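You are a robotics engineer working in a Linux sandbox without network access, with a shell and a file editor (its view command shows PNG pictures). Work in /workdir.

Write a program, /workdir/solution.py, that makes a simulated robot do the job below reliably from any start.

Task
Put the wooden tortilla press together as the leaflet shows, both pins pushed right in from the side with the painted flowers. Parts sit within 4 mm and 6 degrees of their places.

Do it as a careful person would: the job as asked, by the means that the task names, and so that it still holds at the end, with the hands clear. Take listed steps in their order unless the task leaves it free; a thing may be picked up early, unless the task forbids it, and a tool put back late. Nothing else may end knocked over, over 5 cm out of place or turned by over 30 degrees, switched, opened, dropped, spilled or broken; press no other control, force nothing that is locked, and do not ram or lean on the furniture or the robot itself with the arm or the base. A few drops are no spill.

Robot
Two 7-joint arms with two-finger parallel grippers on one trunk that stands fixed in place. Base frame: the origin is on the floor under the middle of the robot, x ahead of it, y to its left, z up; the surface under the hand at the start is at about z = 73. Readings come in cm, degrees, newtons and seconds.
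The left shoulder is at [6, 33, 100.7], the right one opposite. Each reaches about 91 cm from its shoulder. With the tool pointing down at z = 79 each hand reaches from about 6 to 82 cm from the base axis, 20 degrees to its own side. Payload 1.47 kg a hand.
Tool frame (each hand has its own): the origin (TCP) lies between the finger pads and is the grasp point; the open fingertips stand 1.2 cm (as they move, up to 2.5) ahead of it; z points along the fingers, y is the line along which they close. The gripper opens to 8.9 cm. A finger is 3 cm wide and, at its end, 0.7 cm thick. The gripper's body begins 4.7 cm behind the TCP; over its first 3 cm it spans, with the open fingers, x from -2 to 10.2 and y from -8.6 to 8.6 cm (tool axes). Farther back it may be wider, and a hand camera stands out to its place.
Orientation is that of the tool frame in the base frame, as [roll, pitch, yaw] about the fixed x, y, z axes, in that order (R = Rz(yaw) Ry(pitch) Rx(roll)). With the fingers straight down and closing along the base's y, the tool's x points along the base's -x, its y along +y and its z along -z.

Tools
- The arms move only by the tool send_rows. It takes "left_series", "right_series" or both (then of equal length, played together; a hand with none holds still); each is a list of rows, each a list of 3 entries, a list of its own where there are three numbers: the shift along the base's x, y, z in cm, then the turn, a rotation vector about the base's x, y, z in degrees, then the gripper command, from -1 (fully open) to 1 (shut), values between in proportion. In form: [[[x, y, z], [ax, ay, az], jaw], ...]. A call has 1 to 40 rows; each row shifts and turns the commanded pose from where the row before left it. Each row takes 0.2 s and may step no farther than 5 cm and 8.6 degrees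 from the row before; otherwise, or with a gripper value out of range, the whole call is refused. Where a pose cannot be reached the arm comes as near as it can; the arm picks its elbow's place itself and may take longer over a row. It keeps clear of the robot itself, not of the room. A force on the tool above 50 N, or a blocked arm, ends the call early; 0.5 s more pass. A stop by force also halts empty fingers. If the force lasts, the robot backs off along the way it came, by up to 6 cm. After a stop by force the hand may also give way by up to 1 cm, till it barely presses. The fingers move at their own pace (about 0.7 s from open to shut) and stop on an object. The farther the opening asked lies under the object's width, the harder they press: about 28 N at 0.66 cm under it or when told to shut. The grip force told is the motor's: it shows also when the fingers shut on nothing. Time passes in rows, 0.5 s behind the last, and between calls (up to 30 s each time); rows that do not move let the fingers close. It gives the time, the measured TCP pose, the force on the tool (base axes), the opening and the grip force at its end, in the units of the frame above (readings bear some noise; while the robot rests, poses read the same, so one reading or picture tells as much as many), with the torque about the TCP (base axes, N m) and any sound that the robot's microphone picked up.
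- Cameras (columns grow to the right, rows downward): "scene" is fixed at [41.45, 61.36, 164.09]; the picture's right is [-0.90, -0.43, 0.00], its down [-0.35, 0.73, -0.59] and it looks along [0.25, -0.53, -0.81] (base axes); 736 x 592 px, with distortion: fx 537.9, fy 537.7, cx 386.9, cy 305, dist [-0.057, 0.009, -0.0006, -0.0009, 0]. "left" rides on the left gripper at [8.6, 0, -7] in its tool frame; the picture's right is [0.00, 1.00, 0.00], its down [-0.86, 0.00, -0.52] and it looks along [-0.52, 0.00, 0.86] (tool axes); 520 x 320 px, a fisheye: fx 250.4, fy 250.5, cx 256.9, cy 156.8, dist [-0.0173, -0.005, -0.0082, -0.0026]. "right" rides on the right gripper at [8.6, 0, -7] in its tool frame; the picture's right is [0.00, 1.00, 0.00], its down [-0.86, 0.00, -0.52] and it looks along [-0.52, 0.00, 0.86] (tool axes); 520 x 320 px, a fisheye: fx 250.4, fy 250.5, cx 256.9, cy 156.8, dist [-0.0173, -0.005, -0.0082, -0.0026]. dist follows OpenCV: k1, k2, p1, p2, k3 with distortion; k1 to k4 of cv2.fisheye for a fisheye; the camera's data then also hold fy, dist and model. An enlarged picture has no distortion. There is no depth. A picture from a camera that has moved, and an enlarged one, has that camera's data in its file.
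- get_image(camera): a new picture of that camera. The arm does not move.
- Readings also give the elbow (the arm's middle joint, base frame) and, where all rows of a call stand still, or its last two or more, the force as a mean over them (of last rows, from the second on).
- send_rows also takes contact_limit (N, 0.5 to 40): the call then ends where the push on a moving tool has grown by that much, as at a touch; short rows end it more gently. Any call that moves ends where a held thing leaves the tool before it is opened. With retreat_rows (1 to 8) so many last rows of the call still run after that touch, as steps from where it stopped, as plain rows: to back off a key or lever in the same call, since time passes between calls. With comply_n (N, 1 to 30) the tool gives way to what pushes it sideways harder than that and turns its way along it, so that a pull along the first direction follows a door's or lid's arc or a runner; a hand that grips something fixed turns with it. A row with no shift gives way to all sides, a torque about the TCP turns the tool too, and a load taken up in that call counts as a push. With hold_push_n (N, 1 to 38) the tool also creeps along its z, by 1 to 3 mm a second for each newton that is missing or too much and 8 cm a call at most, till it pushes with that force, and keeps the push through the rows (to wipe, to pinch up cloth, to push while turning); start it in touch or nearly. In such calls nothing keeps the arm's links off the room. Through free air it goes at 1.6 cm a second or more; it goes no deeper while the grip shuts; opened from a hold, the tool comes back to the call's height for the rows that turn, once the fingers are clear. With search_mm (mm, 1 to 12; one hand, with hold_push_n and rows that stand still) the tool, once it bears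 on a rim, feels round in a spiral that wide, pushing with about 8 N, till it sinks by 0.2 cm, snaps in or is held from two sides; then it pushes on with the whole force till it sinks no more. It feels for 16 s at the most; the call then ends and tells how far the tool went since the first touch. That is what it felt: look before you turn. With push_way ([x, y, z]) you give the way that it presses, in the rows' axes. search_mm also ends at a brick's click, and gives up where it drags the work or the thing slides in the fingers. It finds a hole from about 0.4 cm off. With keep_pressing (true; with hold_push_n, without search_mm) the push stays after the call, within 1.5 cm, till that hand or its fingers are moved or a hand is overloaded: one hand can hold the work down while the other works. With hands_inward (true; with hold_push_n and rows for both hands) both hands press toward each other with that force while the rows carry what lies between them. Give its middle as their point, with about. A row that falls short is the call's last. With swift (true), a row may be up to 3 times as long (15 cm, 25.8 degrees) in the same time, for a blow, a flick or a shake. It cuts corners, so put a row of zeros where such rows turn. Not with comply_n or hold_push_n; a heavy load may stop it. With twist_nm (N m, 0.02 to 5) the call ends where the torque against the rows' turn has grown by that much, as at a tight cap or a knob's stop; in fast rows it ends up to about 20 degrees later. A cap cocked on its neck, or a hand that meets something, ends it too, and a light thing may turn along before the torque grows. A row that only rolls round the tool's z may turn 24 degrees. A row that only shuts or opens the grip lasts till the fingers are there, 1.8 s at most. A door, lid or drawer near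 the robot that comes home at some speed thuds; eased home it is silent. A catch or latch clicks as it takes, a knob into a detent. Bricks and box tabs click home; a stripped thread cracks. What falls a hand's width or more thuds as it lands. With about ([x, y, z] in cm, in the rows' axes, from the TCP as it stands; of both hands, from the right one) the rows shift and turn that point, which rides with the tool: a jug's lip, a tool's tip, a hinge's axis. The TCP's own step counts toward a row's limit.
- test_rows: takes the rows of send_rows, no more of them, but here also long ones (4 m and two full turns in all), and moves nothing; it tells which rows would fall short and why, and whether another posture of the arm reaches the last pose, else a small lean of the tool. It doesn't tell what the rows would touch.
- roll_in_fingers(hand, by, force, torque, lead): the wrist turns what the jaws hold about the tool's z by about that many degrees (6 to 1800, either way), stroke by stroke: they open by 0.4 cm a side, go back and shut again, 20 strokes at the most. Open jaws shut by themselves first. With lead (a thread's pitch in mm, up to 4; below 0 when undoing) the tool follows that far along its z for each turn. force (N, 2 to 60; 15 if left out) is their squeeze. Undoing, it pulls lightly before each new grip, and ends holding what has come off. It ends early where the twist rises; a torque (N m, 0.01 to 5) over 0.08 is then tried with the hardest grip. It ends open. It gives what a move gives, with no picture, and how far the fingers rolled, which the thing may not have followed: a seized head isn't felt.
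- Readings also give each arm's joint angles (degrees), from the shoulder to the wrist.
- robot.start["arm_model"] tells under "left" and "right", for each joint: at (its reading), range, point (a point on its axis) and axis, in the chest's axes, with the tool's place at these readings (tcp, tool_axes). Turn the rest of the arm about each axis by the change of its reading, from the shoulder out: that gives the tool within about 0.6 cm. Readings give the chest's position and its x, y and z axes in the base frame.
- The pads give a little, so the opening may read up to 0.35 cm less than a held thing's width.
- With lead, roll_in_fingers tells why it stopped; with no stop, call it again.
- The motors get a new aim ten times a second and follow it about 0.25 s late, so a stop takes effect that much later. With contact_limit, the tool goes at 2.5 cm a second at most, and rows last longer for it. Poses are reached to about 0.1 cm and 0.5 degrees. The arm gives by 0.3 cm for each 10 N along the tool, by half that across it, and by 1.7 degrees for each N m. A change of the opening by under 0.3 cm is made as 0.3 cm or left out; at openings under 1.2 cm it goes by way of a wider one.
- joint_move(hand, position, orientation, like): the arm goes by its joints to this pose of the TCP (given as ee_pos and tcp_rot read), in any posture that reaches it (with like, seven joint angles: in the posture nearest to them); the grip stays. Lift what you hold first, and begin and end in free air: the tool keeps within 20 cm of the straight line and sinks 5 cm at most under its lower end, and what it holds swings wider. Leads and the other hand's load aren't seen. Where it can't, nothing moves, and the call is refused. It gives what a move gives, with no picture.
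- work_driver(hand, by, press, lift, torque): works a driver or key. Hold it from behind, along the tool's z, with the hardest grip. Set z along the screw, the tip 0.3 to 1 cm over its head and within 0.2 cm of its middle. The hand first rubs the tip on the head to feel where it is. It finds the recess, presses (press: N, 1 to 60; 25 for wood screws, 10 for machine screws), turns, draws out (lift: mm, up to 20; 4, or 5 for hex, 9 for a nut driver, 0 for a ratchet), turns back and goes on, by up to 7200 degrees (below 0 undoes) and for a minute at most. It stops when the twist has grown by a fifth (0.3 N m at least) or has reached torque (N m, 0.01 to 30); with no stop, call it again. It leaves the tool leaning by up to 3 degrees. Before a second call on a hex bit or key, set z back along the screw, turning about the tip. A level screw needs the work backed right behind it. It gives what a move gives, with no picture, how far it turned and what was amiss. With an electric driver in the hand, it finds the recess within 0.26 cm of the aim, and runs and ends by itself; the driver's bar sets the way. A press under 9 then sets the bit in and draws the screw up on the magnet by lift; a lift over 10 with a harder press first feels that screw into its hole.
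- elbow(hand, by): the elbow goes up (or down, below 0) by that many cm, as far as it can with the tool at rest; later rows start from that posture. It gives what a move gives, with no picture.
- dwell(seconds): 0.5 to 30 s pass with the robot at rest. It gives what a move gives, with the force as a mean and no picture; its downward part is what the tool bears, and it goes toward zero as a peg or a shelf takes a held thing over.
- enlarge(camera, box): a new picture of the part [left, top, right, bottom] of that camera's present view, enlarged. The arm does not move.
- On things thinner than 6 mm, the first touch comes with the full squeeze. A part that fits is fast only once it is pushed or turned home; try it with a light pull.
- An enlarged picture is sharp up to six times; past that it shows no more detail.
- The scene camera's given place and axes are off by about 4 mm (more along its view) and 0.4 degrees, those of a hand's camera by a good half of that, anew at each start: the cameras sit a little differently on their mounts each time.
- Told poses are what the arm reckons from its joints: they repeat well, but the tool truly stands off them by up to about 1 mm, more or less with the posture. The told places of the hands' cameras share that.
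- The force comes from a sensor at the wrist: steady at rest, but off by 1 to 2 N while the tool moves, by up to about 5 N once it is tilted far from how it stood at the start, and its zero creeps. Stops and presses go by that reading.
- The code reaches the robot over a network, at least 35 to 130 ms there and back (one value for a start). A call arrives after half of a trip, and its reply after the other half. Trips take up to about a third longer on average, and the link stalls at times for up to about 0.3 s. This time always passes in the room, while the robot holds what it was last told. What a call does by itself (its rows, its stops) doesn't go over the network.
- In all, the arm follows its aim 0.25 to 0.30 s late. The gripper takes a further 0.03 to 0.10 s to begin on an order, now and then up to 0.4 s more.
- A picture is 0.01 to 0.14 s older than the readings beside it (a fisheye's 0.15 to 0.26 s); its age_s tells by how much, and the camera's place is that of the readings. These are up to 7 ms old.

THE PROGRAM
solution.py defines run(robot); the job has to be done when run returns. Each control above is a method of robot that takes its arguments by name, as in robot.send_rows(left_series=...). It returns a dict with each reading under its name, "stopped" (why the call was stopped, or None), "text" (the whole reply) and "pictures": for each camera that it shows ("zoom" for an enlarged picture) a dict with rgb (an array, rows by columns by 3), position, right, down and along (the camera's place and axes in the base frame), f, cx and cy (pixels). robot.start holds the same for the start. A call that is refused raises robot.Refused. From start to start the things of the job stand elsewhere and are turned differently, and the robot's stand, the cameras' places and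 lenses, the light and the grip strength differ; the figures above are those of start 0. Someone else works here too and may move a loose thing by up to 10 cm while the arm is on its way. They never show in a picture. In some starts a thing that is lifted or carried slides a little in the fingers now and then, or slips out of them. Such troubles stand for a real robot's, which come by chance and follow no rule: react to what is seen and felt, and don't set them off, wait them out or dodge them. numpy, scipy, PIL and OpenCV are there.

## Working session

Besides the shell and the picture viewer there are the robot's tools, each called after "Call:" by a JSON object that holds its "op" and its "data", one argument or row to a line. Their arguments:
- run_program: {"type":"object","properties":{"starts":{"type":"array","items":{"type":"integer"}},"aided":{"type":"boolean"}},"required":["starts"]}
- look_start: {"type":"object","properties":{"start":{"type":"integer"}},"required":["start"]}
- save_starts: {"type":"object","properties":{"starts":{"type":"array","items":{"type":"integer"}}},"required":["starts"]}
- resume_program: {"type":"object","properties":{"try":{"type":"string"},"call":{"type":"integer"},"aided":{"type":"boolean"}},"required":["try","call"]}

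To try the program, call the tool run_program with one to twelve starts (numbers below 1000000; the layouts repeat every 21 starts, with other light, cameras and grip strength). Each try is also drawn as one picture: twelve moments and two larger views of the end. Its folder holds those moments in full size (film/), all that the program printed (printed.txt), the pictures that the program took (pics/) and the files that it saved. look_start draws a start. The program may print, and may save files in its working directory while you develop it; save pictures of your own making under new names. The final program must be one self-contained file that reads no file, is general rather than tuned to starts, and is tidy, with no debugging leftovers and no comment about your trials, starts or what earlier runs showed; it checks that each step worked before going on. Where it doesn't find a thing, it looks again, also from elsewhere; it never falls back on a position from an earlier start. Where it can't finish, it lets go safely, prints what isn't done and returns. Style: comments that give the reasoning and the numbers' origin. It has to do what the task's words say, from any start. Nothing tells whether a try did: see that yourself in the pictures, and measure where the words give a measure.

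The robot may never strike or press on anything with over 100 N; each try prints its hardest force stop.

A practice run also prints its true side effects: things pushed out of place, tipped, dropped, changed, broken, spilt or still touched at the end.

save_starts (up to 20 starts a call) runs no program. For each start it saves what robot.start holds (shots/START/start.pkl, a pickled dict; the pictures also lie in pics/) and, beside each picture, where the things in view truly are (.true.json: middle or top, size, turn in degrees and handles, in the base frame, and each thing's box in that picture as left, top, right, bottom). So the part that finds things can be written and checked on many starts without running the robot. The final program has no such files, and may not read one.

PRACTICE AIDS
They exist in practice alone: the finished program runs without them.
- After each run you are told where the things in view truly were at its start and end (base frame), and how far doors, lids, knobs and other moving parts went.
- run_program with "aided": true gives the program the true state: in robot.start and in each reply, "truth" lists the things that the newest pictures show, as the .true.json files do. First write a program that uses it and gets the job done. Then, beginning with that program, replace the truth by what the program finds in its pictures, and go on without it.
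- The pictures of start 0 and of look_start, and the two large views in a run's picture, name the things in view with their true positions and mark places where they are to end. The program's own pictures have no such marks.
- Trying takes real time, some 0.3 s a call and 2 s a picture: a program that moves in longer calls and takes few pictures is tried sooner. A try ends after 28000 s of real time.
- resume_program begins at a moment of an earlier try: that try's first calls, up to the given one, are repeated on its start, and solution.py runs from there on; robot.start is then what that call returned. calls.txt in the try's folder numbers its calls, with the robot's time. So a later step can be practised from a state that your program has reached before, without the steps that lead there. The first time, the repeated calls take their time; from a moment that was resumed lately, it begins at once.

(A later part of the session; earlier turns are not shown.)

```bash
cd /workdir && cat dev/src/45_parts.py dev/src/65_plan.py
```

```text
# --------------------------------------------------------------------------
# The parts: how they rest, how they can be held, and where they go
# --------------------------------------------------------------------------

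SLACK = 1.3                       # the fingers come in this much wider than the part
ALLOWED = np.array([0.4, 6.0])    # cm and degrees off its place, from the task


class Grasp:
    """The tool's pose in a part's frame. Fitting is the extra cost of putting
    the part into the press held like this. Squared is the grasp that it
    becomes once the pads lie flat on the part."""

    def __init__(self, T, width, cost=0.0, fitting=np.inf, squared=None):
        self.T, self.width, self.cost, self.fitting, self.squared = T, width, cost, fitting, squared or self

    def askew(self, roll, yaw):
        """The hand turned against the part's faces, and wider by what that takes."""
        pads, (a, b) = pose((fingertip(self.width) - 1) * Z), np.radians(np.abs([roll, yaw]))
        width = round(self.width / np.cos(b) + 3 * np.tan(b) + 2 * np.sin(a), 1)
        return Grasp(self.T @ pads @ turned(X, roll) @ turned(Z, yaw) @ inv(pads), width,
                     self.cost + (roll / 12) ** 2 + (yaw / 18) ** 2, squared=self)

    def bites(self, shape):
        """Whether the open hand is clear of the part, and both pads reach 4 mm down its faces."""
        x, y, z = apply(inv(self.T), shape.skin).T
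        y = y[(np.abs(x) < 1.4) & (z < fingertip(self.squared.width) - 0.66) & (np.abs(y) < self.width / 2 + 0.3)]
        return (len(y) and min(y.max(), -y.min()) > 0.4 * self.squared.width
                and clearances(hand_shape(self.width + SLACK), self.T, [(shape, SAME)])[0] > 0.2)

    def outline(self):
        """The hand's corners in the part's frame, as columns."""
        corners = apply(self.T, hand_shape(self.width).corners)
        return np.c_[corners, np.ones(len(corners))].T


def way_out(tool):
    """Upwards, as nearly as can be while the pads slide along the faces between them."""
    return unit(Z - tool[:3, 1] * tool[2, 1])


def from_above(tips, closing, angle, width):
    """The tool with its fingertips at a point. They close along an axis and
    lean about it, with the camera low at angles over 0."""
    return pose(tips, np.c_[np.cross(closing, -Z), closing, -Z]) @ turned(Y, -angle) @ pose(-fingertip(width) * Z)


def flat_grasps(shape, point, closing, width, angles, fitting=lambda side, angle: np.inf):
    """Grasps on two parallel faces. They cost more the less of the pads bears."""
    pad = np.array([(x, 0, fingertip(width) - z) for x in np.arange(-1.4, 1.5, 0.2) for z in np.arange(0.1, 3.7, 0.2)])
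    for side, angle, depth in itertools.product((1, -1), angles, np.arange(1.3, -0.6, -0.25)):
        T = from_above(point, side * closing, angle, width) @ pose(depth * Z)
        area = 0.04 * (shape.distances(apply(T, pad)) < 0).sum()
        if area > 1.3 and clearances(hand_shape(width + SLACK), T, [(shape, SAME)])[0] > 0.3:
            yield Grasp(T, width, 0.3 * max(8 - area, 0), fitting(side, angle))


def post_grasps(shape):
    # With the camera a little low it has the best view of the foot and the mortise.
    def fitting(side, angle):
        return abs(angle - 10) / 60 if -30 <= angle <= 40 else np.inf

    upright = range(-50, 51, 10)
    lying = [sign * angle for sign in (1, -1) for angle in (60, 75, 90, 105, 120, 130)]
    for closing, width in ((Y, 1.8), (X, 3.0)):
        yield from flat_grasps(shape, (0, 0, 0), closing, width, upright, fitting)
        yield from flat_grasps(shape, shape.middle, closing, width, lying)


def bar_grasps(shape, x):
    # The camera is to ride over the hinge, where it sees the bar's end and both posts.
    def fitting(side, angle):
        return abs(angle) / 60 if side * x > 0 else np.inf

    return flat_grasps(shape, (x, 0, 0), Y, 3.0, range(-30, 31, 5), fitting)


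def lever_grasps():
    """It's the same upside down, and may have fallen on its side."""
    for grasp in bar_grasps(LEVER, -6.5):
        yield grasp
        yield Grasp(turned(X, 180) @ grasp.T, grasp.width, grasp.cost, grasp.fitting)
    for roll, angle in itertools.product((90, -90), (-30, -15, 0, 15, 30)):
        for side in (1, -1):
            yield Grasp(turned(X, roll) @ from_above((-10, 0, 0), side * Y, angle, 2.6), 2.6)


def pin_grasps():
    # The 3 cm pads end 6 mm short of the head's face, which has to meet the post.
    # The tips stay 3.5 mm above the board, whether the pin is on its rests or
    # lies flat. The camera must be able to see the pin's tip.
    for side, lean, depth in itertools.product((1, -1), range(-20, 31, 5), (1.3, 0.8)):
        tips = (0, -0.6 - 1.5 * np.cos(np.radians(lean)), 1.5 * np.sin(np.radians(abs(lean))) - depth)
        fitting = abs(lean - 20) / 25 + 0.5 * (side > 0) if lean >= 0 else np.inf
        if depth > 1 or -5 <= lean <= 20:
            yield Grasp(from_above(tips, side * X, -side * lean, 2.3), 2.3, 2 * (1.3 - depth), fitting)


def spare_grasps(shape):
    """Grasps all along a part, good only for fetching it from an awkward place."""
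    if shape is PIN:
        for side, lean, along in itertools.product((1, -1), range(-60, 61, 15), (-1, 0, 1)):
            yield Grasp(from_above(PIN_HEAD.middle, side * X, lean, 2.3) @ pose((along, 0, 0.7)), 2.3)
    elif shape in (PLATE, LEVER):
        for x in (5, 12, 15.5) if shape is PLATE else (-3, -10, -13, -16):
            yield from flat_grasps(shape, x * X, Y, 3.0, range(-45, 46, 15))
    else:
        angles = [sign * angle for sign in (1, -1) for angle in range(45, 136, 15)]
        for z in np.linspace(shape.corners[:, 2].min() + 1.3, 0.3, 5):
            for closing, width in ((Y, 1.8), (X, 3.0)):
                yield from flat_grasps(shape, z * Z, closing, width, angles)


class Kind:
    """Rests are the ways a part can lie on a flat top, the usual one first.
    Twins are the turns that make no difference to it. Lookalikes are turns about
    a point that change its outline so little that only its edges tell them apart."""

    def __init__(self, name, shape, rests, twins, grasps, lookalikes=(), about=None):
        self.name, self.shape, self.rests, self.twins, self.grasps = name, shape, rests, twins, list(grasps)
        self.body = PIN_HEAD if shape is PIN else shape       # what shows well of it
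        about = pose(shape.middle if about is None else about)
        self.lookalikes = [SAME] + [about @ turn @ inv(about) for turn in lookalikes]

    def all_grasps(self):
        return self.grasps + list(spare_grasps(self.shape))


SHORT, TALL = (Kind(name, shape, [SAME, turned(X, 90), turned(Y, 90), turned(X, -90), turned(Y, -90)],
                    [SAME, turned(Z, 180)], post_grasps(shape),
                    [turned(Z, 45), turned(Z, 90), turned(Z, 135), turned(X, 180), turned(X, 180) @ turned(Z, 90)])
               for name, shape in (("short post", SHORT_POST), ("tall post", TALL_POST)))
# The plate is held 2 cm off its middle of mass, the light lever 6 cm, towards their hinges.
PLATE_KIND = Kind("plate", PLATE, [SAME], [SAME], bar_grasps(PLATE, 8.5),
                  [turned(Z, yaw) for yaw in (90, 180, 270)], (HINGE_X, 0, 0))
LEVER_KIND = Kind("lever", LEVER, [turned(X, roll) for roll in (0, 90, 180, -90)], [SAME, turned(X, 180)],
                  lever_grasps(), [turned(Z, 180), turned(X, 90), turned(X, 90) @ turned(Z, 180)])
# A pin lies with its tip down, or level on its rests with 5.5 mm of air under its head.
PIN_KIND = Kind("pin", PIN, [turned(X, -4.5), pose(0.55 * Z)],
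                [turned(Y, roll) for roll in (0, 12, -12, 24, -24)], pin_grasps())


class Part:
    def __init__(self, kind):
        self.kind, self.shape = kind, kind.shape
        self.T = None            # where it was last seen; None while it's lost
        self.step = None         # the step that has put it into the press


class Step:
    """A part goes to its place along a way, the last stroke (cm) of it in a close fit."""

    def __init__(self, text, kind, x, y, stroke, way=-Z):
        self.text, self.kind, self.stroke, self.way = text, kind, stroke, way
        self.goal = pose((x, y, PLATE_HINGE_Z if x < 0 else LEVER_HINGE_Z))
        self.tip = way * (kind.shape.corners @ way).max()      # what goes in first

    def off(self, T):
        """How far a part with this pose in the press frame is from its place:
        (cm, degrees). How a pin is turned about itself doesn't matter."""
        off = inv(self.goal) @ T
        turn = (angle_between(off[:3, 1], Y) if self.kind is PIN_KIND
                else min(gap(off, twin)[1] for twin in self.kind.twins))
        return np.array([max(gap(off, SAME, point)[0] for point in (0 * Z, self.kind.shape.middle)), turn])

    def begun(self, T):
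        """Whether such a part is in its place at least part of the way."""
        back = np.clip((self.goal - T)[:3, 3] @ self.way, 0, self.stroke)
        return (self.off(shifted(T, back * self.way)) < 1.5 * ALLOWED).all()


# The leaflet's order. Of two posts the far one goes first, so as not to be in the other's way.
STEPS = [Step("far short post", SHORT, -HINGE_X, POST_Y, MORTISE_DEPTH),
         Step("near short post", SHORT, -HINGE_X, -POST_Y, MORTISE_DEPTH),
         Step("plate", PLATE_KIND, -HINGE_X, 0, POST_TOP + 1.4),
         Step("plate's pin", PIN_KIND, -HINGE_X, -POST_FACE_Y, SHAFT_LENGTH, Y),
         Step("far tall post", TALL, HINGE_X, POST_Y, MORTISE_DEPTH),
         Step("near tall post", TALL, HINGE_X, -POST_Y, MORTISE_DEPTH),
         Step("lever", LEVER_KIND, HINGE_X, 0, POST_TOP + 1.3),
         Step("lever's pin", PIN_KIND, HINGE_X, -POST_FACE_Y, SHAFT_LENGTH, Y)]


# --------------------------------------------------------------------------
# Choosing the hand and the grasp, with stopovers where no one grasp will do
# --------------------------------------------------------------------------

HOVER = 7.0               # the hand looks from this far above its grasp
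REGRASP = 2.5             # what a stopover costs, on the scale of Arm.strain
MAX_TILT = 55
# Places (x, y) from the base: on the table and the board before it, and on the base itself.
STOPOVERS = [(x, -31) for x in (-24, -12, 0, 12, 24)] + [(-26, -9), (-20, -14.5), (-6, -14.5), (8, -14.5), (0, 0)]
OUT_OF_THE_WAY = [(x, y) for x in (-38, -27, 27, 38) for y in (-25, -31)]


class Move:
    """One hand takes a part and puts it somewhere: into the press, if step is set."""

    def __init__(self, cost, part, arm, entry, to, step):
        self.cost, self.part, self.arm, self.entry, self.to, self.step = cost, part, arm, entry, to, step
        self.origin, self.grasp = part.T, entry.squared
        self.grips = [inv(self.grasp.T)]       # the part in the tool frame as taken, and as last seen to have slid


class Planner:
    def __init__(self, bench):
        self.bench, self.arms = bench, bench.rig.arms

    def next_move(self, step):
        """The first move towards doing the step; it may be one that clears the way."""
        bench = self.bench
        goals = [bench.press @ step.goal @ twin for twin in step.kind.twins]
        parts = [part for part in bench.loose_parts() if part.kind is step.kind]
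        approach = [(step.kind.shape, bench.press @ shifted(step.goal, -back * step.way))
                    for back in (0, step.stroke + 2)]
        blocking = [part for part in bench.loose_parts() if min(clearances(part.shape, part.T, approach)) < 0.6]
        if len(blocking) == 1 and blocking[0] in parts:
            parts, blocking = blocking, []
        if blocking:
            move = self.clearing(blocking)
        elif step.kind is LEVER_KIND and abs(parts[0].T[2, 1]) > 0.7:
            # It lies on its side. Let go 52 degrees over, it falls on: it would balance at 41.
            tipped = [turned(X, roll) for roll in (38, -38, 142, -142)]
            move = self.cheapest(parts, [shifted(T, 0.7 * Z) for T in self.resting(parts[0], STOPOVERS, tipped)], None)
        else:
            # Perhaps a neighbour leaves no room for the hand.
            near = [apply(T, step.kind.shape.middle) for T in goals[:1] + [part.T for part in parts]]
            others = [other for other in bench.loose_parts() if other not in parts and other.shape.distances(
                apply(inv(other.T), near), 15).min() < 15]
            move = self.cheapest(parts, goals, step) or self.clearing(
                other for other in others if self.cheapest(parts, goals, step, other))
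        for part in blocking or parts:
            move = move or self.dragging(part)
        if move is None:
            bench.changed = True
            raise Trouble(f"there is no way to take the {step.kind.name}")
        return move

    def clearing(self, parts):
        """A move that takes the first of the parts that can be taken out of the way."""
        moves = (self.cheapest([part], self.resting(part, OUT_OF_THE_WAY + STOPOVERS[:5]), None) for part in parts)
        return next(filter(None, moves), None)

    def dragging(self, part):
        """Where no grasp is left, the shut fingers press on the part and draw it to where there is one."""
        bench, bodies = self.bench, self.bench.floors() + self.bench.things(part)
        skin, middle = apply(part.T, part.shape.skin), apply(part.T, part.kind.body.middle)
        top = np.r_[middle[:2], skin[np.linalg.norm((skin - middle)[:, :2], axis=1) < 1, 2].max()]
        presses = []
        for yaw, lean in itertools.product(range(0, 360, 45), (0, 15, 30, 45)):
            tool = tool_pose(0 * Z, yaw, -lean * Y)
            corners = apply(tool, hand_shape(0).corners)
            tips = corners[corners[:, 2] < corners[:, 2].min() + 0.2].mean(0)
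            presses.append(Grasp(inv(part.T) @ shifted(tool, top - tips), 0))
        moves, enough = [], min(clearances(part.shape, shifted(part.T, 0.3 * Z), bodies)) - 0.25
        for angle in range(0, 360, 15):
            stops = (shifted(part.T, apply(turned(Z, angle), length * X)) for length in range(1, 10))
            free = list(itertools.takewhile(
                lambda T: min(clearances(part.shape, shifted(T, 0.3 * Z), bodies)) > enough, stops))
            for stop in free[2::3]:
                cost, k = self.best_hold(part, [part.T, stop], presses)
                if cost < np.inf:
                    # If it can't be taken there either, nearer to the robot is better.
                    cost += min(self.best_hold(part, [stop], part.kind.grasps)[0], 10) + (stop - part.T)[0, 3] / 5
                    moves.append(Move(cost, part, self.arms[k // len(presses)], presses[k % len(presses)], stop, None))
        return min(moves, key=lambda move: move.cost, default=None)

    def best_hold(self, part, stops, grasps):
        """The cost and the index of the best arm and grasp that will do at all the stops."""
        cost = sum(self.effort(part, stop, grasps) for stop in stops)
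        for k in np.argsort(cost)[:np.isfinite(cost).sum()]:
            crowding = sum(self.crowding(part, stop, grasps[k % len(grasps)]) for stop in stops)
            if crowding < np.inf:
                return cost[k] + crowding, k
        return np.inf, None

    def cheapest(self, parts, goals, step, ignored=None):
        best = None
        for stopovers in ([], STOPOVERS):
            for part in parts:
                limit = best.cost if best else np.inf
                if limit > REGRASP * (1 + bool(stopovers)):
                    best = self.search(part, part.kind.grasps, goals, stopovers, step, ignored, limit) or best
        for part in parts:
            awkward = [] if best else self.awkward_grasps(part, ignored)
            if awkward:
                best = self.search(part, part.kind.grasps + awkward, goals, STOPOVERS, step, ignored, np.inf)
        return best

    def awkward_grasps(self, part, ignored):
        """The best of the grasps that are left for a part that lies far out or hard by
        something. It will turn between the closing pads if they come in askew."""
        grasps = [grasp.askew(roll, yaw) for grasp in part.kind.all_grasps if (part.T @ grasp.T)[2, 2] < -0.4
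                  for roll in (0, -11, 11, -22, 22) for yaw in (0, -16, 16, -32, 32)]
        cost = self.effort(part, part.T, grasps).reshape(2, -1).min(0) if grasps else []
        possible = (grasps[k] for k in np.argsort(cost)[:np.isfinite(cost).sum()])
        return list(itertools.islice((grasp for grasp in possible if grasp.bites(part.shape)
                                      and self.crowding(part, part.T, grasp, None, ignored) < np.inf), 20))

    def cost_as_held(self, move, stop, step=None):
        """The cost of bringing the part to a stop as it sits in the fingers now."""
        grasp = Grasp(inv(move.arm.grip), move.grasp.width)
        cost = self.effort(move.part, stop, [grasp])[self.arms.index(move.arm)]
        return cost + self.crowding(move.part, stop, grasp, step) if cost < np.inf else cost

    def place_to_leave(self, move):
        """The best place near by for a part that can't go where it was to go."""
        stops = [move.origin] + self.resting(move.part, STOPOVERS + OUT_OF_THE_WAY)
        costs = [self.cost_as_held(move, stop) + np.dot(gap(stop, move.part.T), (1 / 20, 1 / 90)) for stop in stops]
        return stops[np.argmin(costs)] if min(costs) < np.inf else None

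    def resting(self, part, places, rests=None):
        """The poses in which the part could be left at these places."""
        bench, shape, found = self.bench, part.shape, []
        things = bench.things(part)
        for place, rest, yaw in itertools.product(places, rests or part.kind.rests, range(0, 360, 30)):
            T = bench.site @ pose((*place, 0), Z * yaw) @ rest @ pose(-shape.middle)
            corners = apply(T, shape.corners)
            levels = bench.level(corners + 1.5 * unit(corners - apply(T, shape.middle)))
            T = shifted(T, (levels[0] - corners[:, 2].min()) * Z)
            if np.ptp(levels) < 0.1 and not rest[2, 3] and min(clearances(shape, T, things)) > 2.4:
                found.append(T)
        return found

    def effort(self, part, stop, grasps):
        """The cost of holding the part at a stop, for each arm and grasp, neighbours aside."""
        tools = stop @ np.array([grasp.T for grasp in grasps])
        tilt = np.degrees(np.arccos(-tools[:, 2, 2].clip(-1, 1)))
        lowest = (stop[2] @ np.array([grasp.outline for grasp in grasps])).min(1)
        usable = np.flatnonzero((tilt < MAX_TILT) & (lowest > self.bench.level([apply(stop, part.shape.middle)]) + 0.2))
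        cost, tools = np.full((2, len(grasps)), np.inf), tools[usable]
        for k, arm in enumerate(self.arms if len(usable) else ()):
            strain = np.maximum(arm.strain(tools), arm.strain(pose(HOVER * Z) @ tools))
            cost[k, usable] = strain + (tilt[usable] / 40) ** 2 + [grasps[i].cost / 2 for i in usable]
        return cost.ravel()

    def crowding(self, part, stop, grasp, step=None, ignored=None):
        """The cost of the neighbours along the hand's way in and out; infinite if it would touch."""
        bench, hand, tool = self.bench, hand_shape(grasp.width + SLACK), stop @ grasp.T
        offsets = [height * way_out(tool) for height in np.arange(0, HOVER + 1, 2.4)]
        if step:
            offsets += [bench.press[:3, :3] @ step.way * -back for back in (2, 5, step.stroke + 2)]
        if min(clearances(hand, tool, bench.floors())) < 0.2:
            return np.inf
        room, things = 2.0, bench.things(part, ignored)
        for offset in offsets:
            room = min(room, *clearances(hand, shifted(tool, offset), things))
            if room < 0.35:
                return np.inf
        return 0.3 / room - 0.15

    def search(self, part, grasps, goals, stopovers, step, ignored, limit):
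        """The first move of the cheapest chain, if that costs less than the limit.
        Neighbours are slow to check, so only the best chain's are, till it holds."""
        stops = [part.T] + goals + self.resting(part, stopovers)
        at = [grasps] + [[grasp.squared for grasp in grasps]] * (len(stops) - 1)
        last = np.isin(np.arange(len(stops)), 1 + np.arange(len(goals)))
        cost = np.array([self.effort(part, stop, held) for stop, held in zip(stops, at)])
        cost[last] += np.tile([grasp.squared.fitting if step else 0 for grasp in grasps], 2)
        checked = set()
        while len(checked) < 1500:
            remaining = np.where(last, 0, np.inf)
            for _ in range(3 if stopovers else 1):
                arriving = cost + remaining[:, None]
                leaving = cost + arriving.min(0) + REGRASP
                remaining = np.where(last, 0, leaving.min(1))
            if remaining[0] >= limit:
                break
            chain, stop = [], 0
            while not last[stop]:
                hold = leaving[stop].argmin()
                chain.append((stop, hold))
                stop = arriving[:, hold].argmin()
                chain.append((stop, hold))
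            if checked.issuperset(chain):
                stop, hold = chain[1]
                return Move(remaining[0], part, self.arms[hold // len(grasps)], grasps[hold % len(grasps)],
                            stops[stop], step if last[stop] else None)
            for stop, hold in set(chain) - checked:
                both = hold % len(grasps) + np.array([0, len(grasps)])
                cost[stop, both] += self.crowding(part, stops[stop], at[stop][both[0]], step if last[stop] else None, ignored)
                checked.update((stop, k) for k in both)
        return None
```

```bash
cd /workdir && cat dev/src/50_find.py dev/src/60_bench.py
```

```text
# --------------------------------------------------------------------------
# Finding things: a colour's visual hull, a template on it, then the edge fit
# --------------------------------------------------------------------------

TABLE_TOP = 73.0                       # from the robot's description; the fit refines it
CELL = 0.6                             # a third of a post's thickness
FIELD = np.array([[14, -72, TABLE_TOP - 1.5], [100, 72, TABLE_TOP + 16]])     # all that the arms reach


def visual_hull(views, material, bodies, floors=()):
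    """For each cell of the field, 0 to 1: do all views that see it show the material?
    A view doesn't count where a known thing of that colour stands behind the cell."""
    size = np.ceil((FIELD[1] - FIELD[0]) / CELL).astype(int)
    points = FIELD[0] + CELL * np.indices(size).reshape(3, -1).T
    hits = sum(np.prod(view.lookup(view.maps[material], points), 0) for view in views)
    likely = np.flatnonzero((hits > 1.5) & (points[:, 2] > TABLE_TOP))
    for shape, T in [*bodies, *floors]:
        likely = likely[shape.distances(apply(inv(T), points[likely]), 0.5) > 0]
    points, alike = points[likely], [body for body in bodies if body[0].material == material]
    values, seen = np.moveaxis([view.lookup(view.maps[material], points, bodies) for view in views], 1, 0)
    telling = [view.unhidden(points + 40 * unit(points - view.T[:3, 3]), alike) for view in views]
    hull = np.zeros(size.prod(), np.float32)
    hull[likely] = np.minimum((values * seen * telling).sum(0) / 3, 1) * np.exp(-0.5 * ((1 - values) * seen).sum(0))
    return hull.reshape(size)


def likely_poses(hull, shape, rest, count):
    """The poses, resting that way at any yaw, in which the shape fills the hull best."""
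    inside, around = shape.template
    anchor = inside[np.argmin(np.linalg.norm(inside - inside.mean(0), axis=1))]
    big = shape.radius > 10
    cells = np.argwhere(hull > 0.3)
    cells = cells[(cells[:, :2] % (1 + big) == 0).all(1)]
    if not len(cells):
        return []
    pad = int(2 * shape.radius / CELL) + 4
    padded = np.pad(hull, pad)
    strides = np.array(padded.strides) // padded.itemsize
    index = ((cells + pad) @ strides)[:, None]
    turns = [turned(Z, yaw) @ rest for yaw in range(0, 360, 5 if big else 15)]

    def filling(points, turn):
        return padded.ravel()[index + np.round(apply(turn, points - anchor) / CELL).astype(int) @ strides].mean(1)

    scores = np.array([filling(inside, turn) - filling(around, turn) for turn in turns])
    best, found = scores.max(0), []
    while best.max() > 0.1 and len(found) < count:
        k = best.argmax()
        found.append((best[k], shifted(turns[scores[:, k].argmax()] @ pose(-anchor), FIELD[0] + CELL * cells[k])))
        best[np.linalg.norm((cells - cells[k])[:, :2], axis=1) * CELL < 1.5] = 0
    return found


def pin_poses(views, hull, bodies):
    """A pin's head is a red blob, and its shaft a bright grey ridge that runs out from it."""
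    ridges = [view.maps[MIRROR] * soft(cv2.morphologyEx(grey, cv2.MORPH_TOPHAT, np.ones((9, 9))) / grey - 0.12, 0.2)
              for view in views for grey in [view.image.mean(2) + 10]]
    found = []
    for head in better_half(likely_poses(hull, PIN_HEAD, SAME, 4)):
        # It lies level on its rests, and on a flat top with its tip down.
        poses = [pose(apply(head, PIN_HEAD.middle), Z * yaw) @ turned(X, pitch) @ pose(-PIN_HEAD.middle)
                 for yaw in range(0, 360, 3) for pitch in (0, -4.5)]
        points = np.vstack([apply(T, np.outer(np.linspace(1, 7, 12), Y)) for T in poses])
        values, seen = np.moveaxis([view.lookup(ridge, points, bodies) for view, ridge in zip(views, ridges)], 1, 0)
        scores = ((values * seen).sum(0) / (seen.sum(0) + 1)).reshape(len(poses), -1).mean(1)
        found.append((scores.max(), poses[scores.argmax()]))
    return found


def fits(views, shape, poses, bodies, reach=0.6):
    """Fits the shape from each of the poses; the result that agrees best comes first."""
    estimates = [loose(shape, T, 0.6, (4, 4, 12)) for T in poses]
    for estimate in estimates:
        fit(views, [estimate], bodies, reach)
    return sorted(estimates, key=lambda estimate: -estimate.support)


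def refit(views, shape, T, bodies, shift, turn):
    """Fits a shape whose pose is nearly known. A wide search can catch on
    like edges behind it, a narrow one can fall short, so the best one counts."""
    estimates = []
    for reach in (0.1, 0.22, 0.45):
        estimates.append(loose(shape, T, shift, turn))
        fit(views, estimates[-1:], bodies, reach)
    return max(estimates, key=lambda estimate: estimate.support)


def better_half(scored_poses):
    best = max([score for score, _ in scored_poses], default=0)
    return [T for score, T in scored_poses if score > 0.5 * best]


def learn_white(views, points, bodies, share):
    """Sets each camera's white from that share of the points which is brightest."""
    for camera in {view.camera for view in views}:
        rgb = np.vstack([values[seen] for values, seen in
                         (view.lookup(view.image, points, bodies) for view in views if view.camera is camera)])
        if len(rgb) > 100:
            camera.white = np.median(chroma(rgb[rgb.min(1) >= np.quantile(rgb.min(1), 1 - share)]), 0)


# --------------------------------------------------------------------------
# What is known of the bench, and the ways across it
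# --------------------------------------------------------------------------

# Tool places and yaws for the left hand, mirrored for the right: over the near
# table, the board's front and its far corner, outwards from the middle, and
# inwards from the side. They are 12 cm and more above the tallest part.
SURVEY = [((37, 22, 100), 15), ((52, 14, 97), 20), ((66, 35, 98), 25), ((65, 11, 97), 85), ((66, 42, 98), 255)]
SEEN_WELL = 0.45          # true fits have 0.6 to 0.9 of support, false ones up to 0.3
SEEN_FAIRLY = 0.35        # seen at a low angle, the varnish mirrors the room and hides the colour


class Bench:
    def __init__(self, rig):
        self.rig = rig
        self.site = None          # the base's frame with y away from the robot,
        self.press = None         # and with y away from the flowers
        self.parts = [Part(step.kind) for step in STEPS]
        self.surveys = 0
        self.changed = True       # something isn't where it was thought to be

    def lose(self, part):
        part.T, part.step, self.changed = None, None, True

    def floors(self):
        return [(TABLE, self.site), (BOARD, self.site), (BASE, self.press)]

    def level(self, points):
        """The height of the floor under each point."""
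        levels = np.zeros(len(points))
        for shape, T in self.floors():
            low, high, local = shape.corners.min(0), shape.corners.max(0), apply(inv(T), points)
            levels[((local > low) & (local < high))[:, :2].all(1)] = T[2, 3] + high[2]
        return levels

    def on_one_floor(self, part):
        """Otherwise it lies across an edge, and may be rolled or tilted there."""
        return np.ptp(self.level(apply(part.T, part.shape.corners))) < 0.1

    def things(self, *without):
        """All that stands on the table and the board."""
        if self.site is None:
            return []
        for arm in self.rig.arms:
            if arm.load:
                arm.load.T = arm.T @ arm.grip
        return ([(FITTINGS, self.site), (LEAFLET, self.site @ LEAFLET_PLACE)]
                + [(part.shape, part.T) for part in self.parts if part.T is not None and part not in without])

    def screens(self, *without):
        """All that can hide something from a camera."""
        return [(BASE, self.press)] + self.things(*without)

    def loose_parts(self):
        return [part for part in self.parts if part.step is None and part.T is not None]

    def open_steps(self):
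        return [step for step in STEPS if all(part.step is not step for part in self.parts)]

    def hinge(self, step):
        """The parts, in their order, that are already at the same end of the base as a step's."""
        return [part for other in STEPS[:STEPS.index(step)] for part in self.parts
                if part.step is other and other.goal[0, 3] == step.goal[0, 3]]

    def move_press(self, T):
        for part in self.parts:
            if part.step:
                part.T = T @ inv(self.press) @ part.T
        self.press = T

    # ---- moving about

    def travel(self, arm, goal, opening=None):
        """Up, across and down, as low as is safe, so that nothing could fall far.
        The fingers narrow on the way, but spread only at its end."""
        spread = opening is not None and opening > arm.opening + 0.3
        for poses in self.routes(arm, goal):
            if arm.reaches(poses):
                stopped = arm.follow(poses + [goal] * 2, None if spread else opening)
                if stopped:
                    raise Trouble(f"the {arm.name} arm stopped on its way: {stopped}")
                arm.raise_elbow()
                if gap(arm.T, goal)[0] > 1:
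                    arm.failures.append(goal)
                    raise Trouble(f"the {arm.name} arm fell short")
                if spread:
                    arm.fingers(opening)
                return
        arm.failures.append(goal)
        raise Trouble(f"the {arm.name} arm finds no way")

    def routes(self, arm, goal):
        start = arm.T
        bodies = self.floors() + self.things(arm.load) if self.site is not None else []
        moving = [(hand_shape(round(arm.opening, 1)), SAME)] + ([(arm.load.shape, arm.grip)] if arm.load else [])

        def room(T):
            return min([2.0] + [d for shape, held in moving for d in clearances(shape, T @ held, bodies)])

        enough = min(room(start), room(goal)) - 0.1
        awkward = []
        for height in np.arange(max(start[2, 3], goal[2, 3]), 112, 3.0):
            up, over = (arm.pulled_in(shifted(T, (height - T[2, 3]) * Z)) for T in (start, goal))
            direct = arm.sweep([up, over, goal])
            middle = direct[len(direct) // 2]
            upright = arm.pulled_in(tool_pose([*middle[:2, 3], height], swing_and_yaw(middle)[1]))
            for poses in (direct, arm.sweep([up, upright, over, goal])):
                if all(room(T) >= enough for T in poses):
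                    if (arm.posture(poses)[1] > 12).all():
                        yield poses
                    else:
                        awkward.append(poses)
        yield from awkward

    def park(self, arm):
        if gap(arm.T, arm.park)[0] > 2:
            self.travel(arm, arm.park, FULL_OPENING)

    # ---- looking

    def survey(self):
        """Looks at the whole bench with all cameras, each time from other places."""
        aside = np.random.default_rng(self.surveys).uniform(-1, 1, 4) * [4, 7, 2, 10] * (self.surveys > 0)
        self.surveys += 1
        views = []
        for arm in self.rig.arms:
            self.park(self.rig.other(arm))
            for (x, y, z), yaw in SURVEY:
                T = tool_pose(aside[:3] + (x, y * arm.side, z), (yaw + abs(aside[3])) * arm.side)
                self.travel(arm, arm.pulled_in(T), FULL_OPENING)
                views.append(self.rig.look(arm.name))
        self.park(arm)
        self.understand(views + [self.rig.look("scene")])

    def understand(self, views):
        first = self.site is None
        if first:
            self.find_site(views)
        else:
            self.find_base(views)
        self.confirm(views, self.parts)
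        for step in self.open_steps():
            self.find_begun(step, views)
        hulls = {}
        # Big parts first, as they hide the small ones.
        for part in sorted(self.parts, key=lambda part: -part.shape.radius):
            if part.T is None:
                material = part.shape.material
                if material not in hulls:
                    hulls[material] = visual_hull(views, material, self.screens(), self.floors())
                self.find(part, views, hulls[material])
        if first:
            self.calibrate(views, 0.25)
            self.find_flowers(views)
        for part in self.loose_parts():
            self.settle(part)
        self.changed = False

    def find_site(self, views):
        """The board, with all that is fixed on it and behind it, is laid out round the base."""
        # It is the brightest thing in front of the robot.
        learn_white(views, np.array([(x, y, TABLE_TOP) for x in range(40, 86) for y in range(-40, 41)]), [], 0.2)
        self.find_base(views)
        self.site = self.press
        board = [(x, y, BOARD_Z) for x in range(-34, 35) for y in range(-18, 15)]
        learn_white(views, apply(self.site, board), self.screens(), 0.5)
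        self.calibrate(views, 0.8)

    def find_base(self, views):
        """Looks for the base where it was, if it has been seen before, and then all over the bench."""
        last = self.press
        yaw = -90 if last is None else heading(last[:3, 0])

        def lay(T):
            # Of its two like ends, each stays on its side.
            height = T[2, 3] if self.site is None else self.site[2, 3]
            self.move_press(pose([*T[:2, 3], height], Z * (yaw + wrap(2 * (heading(T[:3, 0]) - yaw)) / 2)))

        def fitted(T):
            lay(T)
            return fits(views, BASE, [self.press], self.things(), 1.0)

        found = [] if last is None else fitted(last)
        if not found or found[0].support < SEEN_WELL:
            for T in better_half(likely_poses(visual_hull(views, DARK, []), BASE, SAME, 4)):
                found += fitted(T)
        base = max(found, key=lambda estimate: estimate.support, default=None)
        if base is None or base.support < 0.3:
            self.move_press(last)
            raise Trouble("the base isn't to be seen")
        lay(base.T)

    def find_flowers(self, views):
        """They are cream on the dark wood, in the middle of one long side."""
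        patch, shares = np.mgrid[-4.5:4.5:0.2, -8.62:-8:1, -2.2:-1.2:0.2].reshape(3, -1).T, []
        sides = [self.site, self.site @ turned(Z, 180)]
        for T in sides:
            values, seen = np.moveaxis([view.lookup(view.maps[DARK], apply(T, patch), self.screens())
                                        for view in views], 1, 0)
            # A side that no camera sees counts as half-way between plain and painted.
            shares.append((((1 - values) * seen).sum() + 0.25 * 50) / (seen.sum() + 50))
        self.press = sides[np.argmax(shares)]

    def find_begun(self, step, views):
        """Looks whether a lost part is in a step's place, wholly or part of the way."""
        part = next((part for part in self.parts if part.T is None and part.kind is step.kind), None)
        if part:
            poses = [self.press @ shifted(step.goal, -back * step.way) for back in np.arange(0, step.stroke)]
            best = fits(views, part.shape, poses, self.screens())[0]
            T = inv(self.press) @ best.T
            if best.support > SEEN_WELL and step.begun(T):
                part.T, part.step = best.T, step if (step.off(T) < 0.8 * ALLOWED).all() else None

    def calibrate(self, views, reach):
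        """Fits the cameras' mounts together with everything that has been found."""
        base, board = (loose(shape, self.site, (0.5, 0.5, 0.3), (0.05, 0.05, 1)) for shape in (BASE, BOARD))
        parts = {part: loose(part.shape, part.T, 0.3, 2) for part in self.loose_parts()}
        fit(views, [base, board, *parts.values()], self.things(*parts), reach,
            [camera.mount for camera in self.rig.cameras.values()])
        self.site = self.press = base.T
        for part, estimate in parts.items():
            part.T = estimate.T

    def find(self, part, views, hull):
        kind = part.kind
        if kind is PIN_KIND:
            poses = pin_poses(views, hull, self.screens())
        else:
            poses = [found for k, rest in enumerate(kind.rests[:3])
                     for found in likely_poses(hull, part.shape, rest, 2 if k else 5)]
        best = None
        roughs = fits(views, part.shape, better_half(poses), self.screens())
        for rough in sorted(roughs, key=lambda rough: not self.at_rest(part.shape, rough.T))[:4]:
            for estimate in fits(views, part.shape, [rough.T @ turn for turn in kind.lookalikes], self.screens()):
                if (estimate.support > (best.support if best else SEEN_WELL) and estimate.seen > 2 * part.shape.radius
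                        and self.at_rest(part.shape, estimate.T)):
                    best = estimate
            if best and best.support > 0.75:
                break
        if best:
            part.T = best.T
            cells = np.argwhere(hull > 0)
            hull[tuple(cells[part.shape.distances(apply(inv(part.T), FIELD[0] + CELL * cells)) < 1].T)] = 0

    def settle(self, part):
        """Lays a part's pose flat if it's nearly so, since a fit is weakest in height and tilt."""
        corners, middle = apply(part.T, part.kind.body.corners), apply(part.T, part.kind.body.middle)
        level, least = self.level([middle])[0], 0.6
        for rest in part.kind.rests:
            up = part.T[:3, :3] @ rest[2, :3]
            change = pose(middle, unit(np.cross(up, Z)) * angle_between(up, Z)) @ pose(-middle)
            change[2, 3] += level + rest[2, 3] - apply(change @ part.T, part.shape.corners)[:, 2].min()
            moved = np.linalg.norm(apply(change, corners) - corners, axis=1).max()
            if moved < least:
                least, flat = moved, change @ part.T
        if least < (0.6 if self.on_one_floor(part) else 0.2):
            part.T = flat

    def at_rest(self, shape, T):
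        """Whether a thing so placed bears on something, and runs into nothing."""
        bodies = self.floors() + self.things()
        room = clearances(shape, T, bodies)
        shared = max((body.distances(apply(inv(U) @ T, shape.template[0])) < 0).mean() for body, U in bodies)
        return (min(room) > -0.6 and shared < 0.2
                and any(d < 0.6 for d, (body, _) in zip(room, bodies) if body is not LEAFLET))

    def confirm(self, views, parts):
        """Forgets those of the parts that are in sight but no longer where they were."""
        for part in parts:
            if part.T is not None:
                estimate = loose(part.shape, part.T, 0.15, 1.5)
                fit(views, [estimate], self.screens(part), 0.25)
                if estimate.seen > 2 * part.shape.radius and estimate.support < 0.25:
                    self.lose(part)
```

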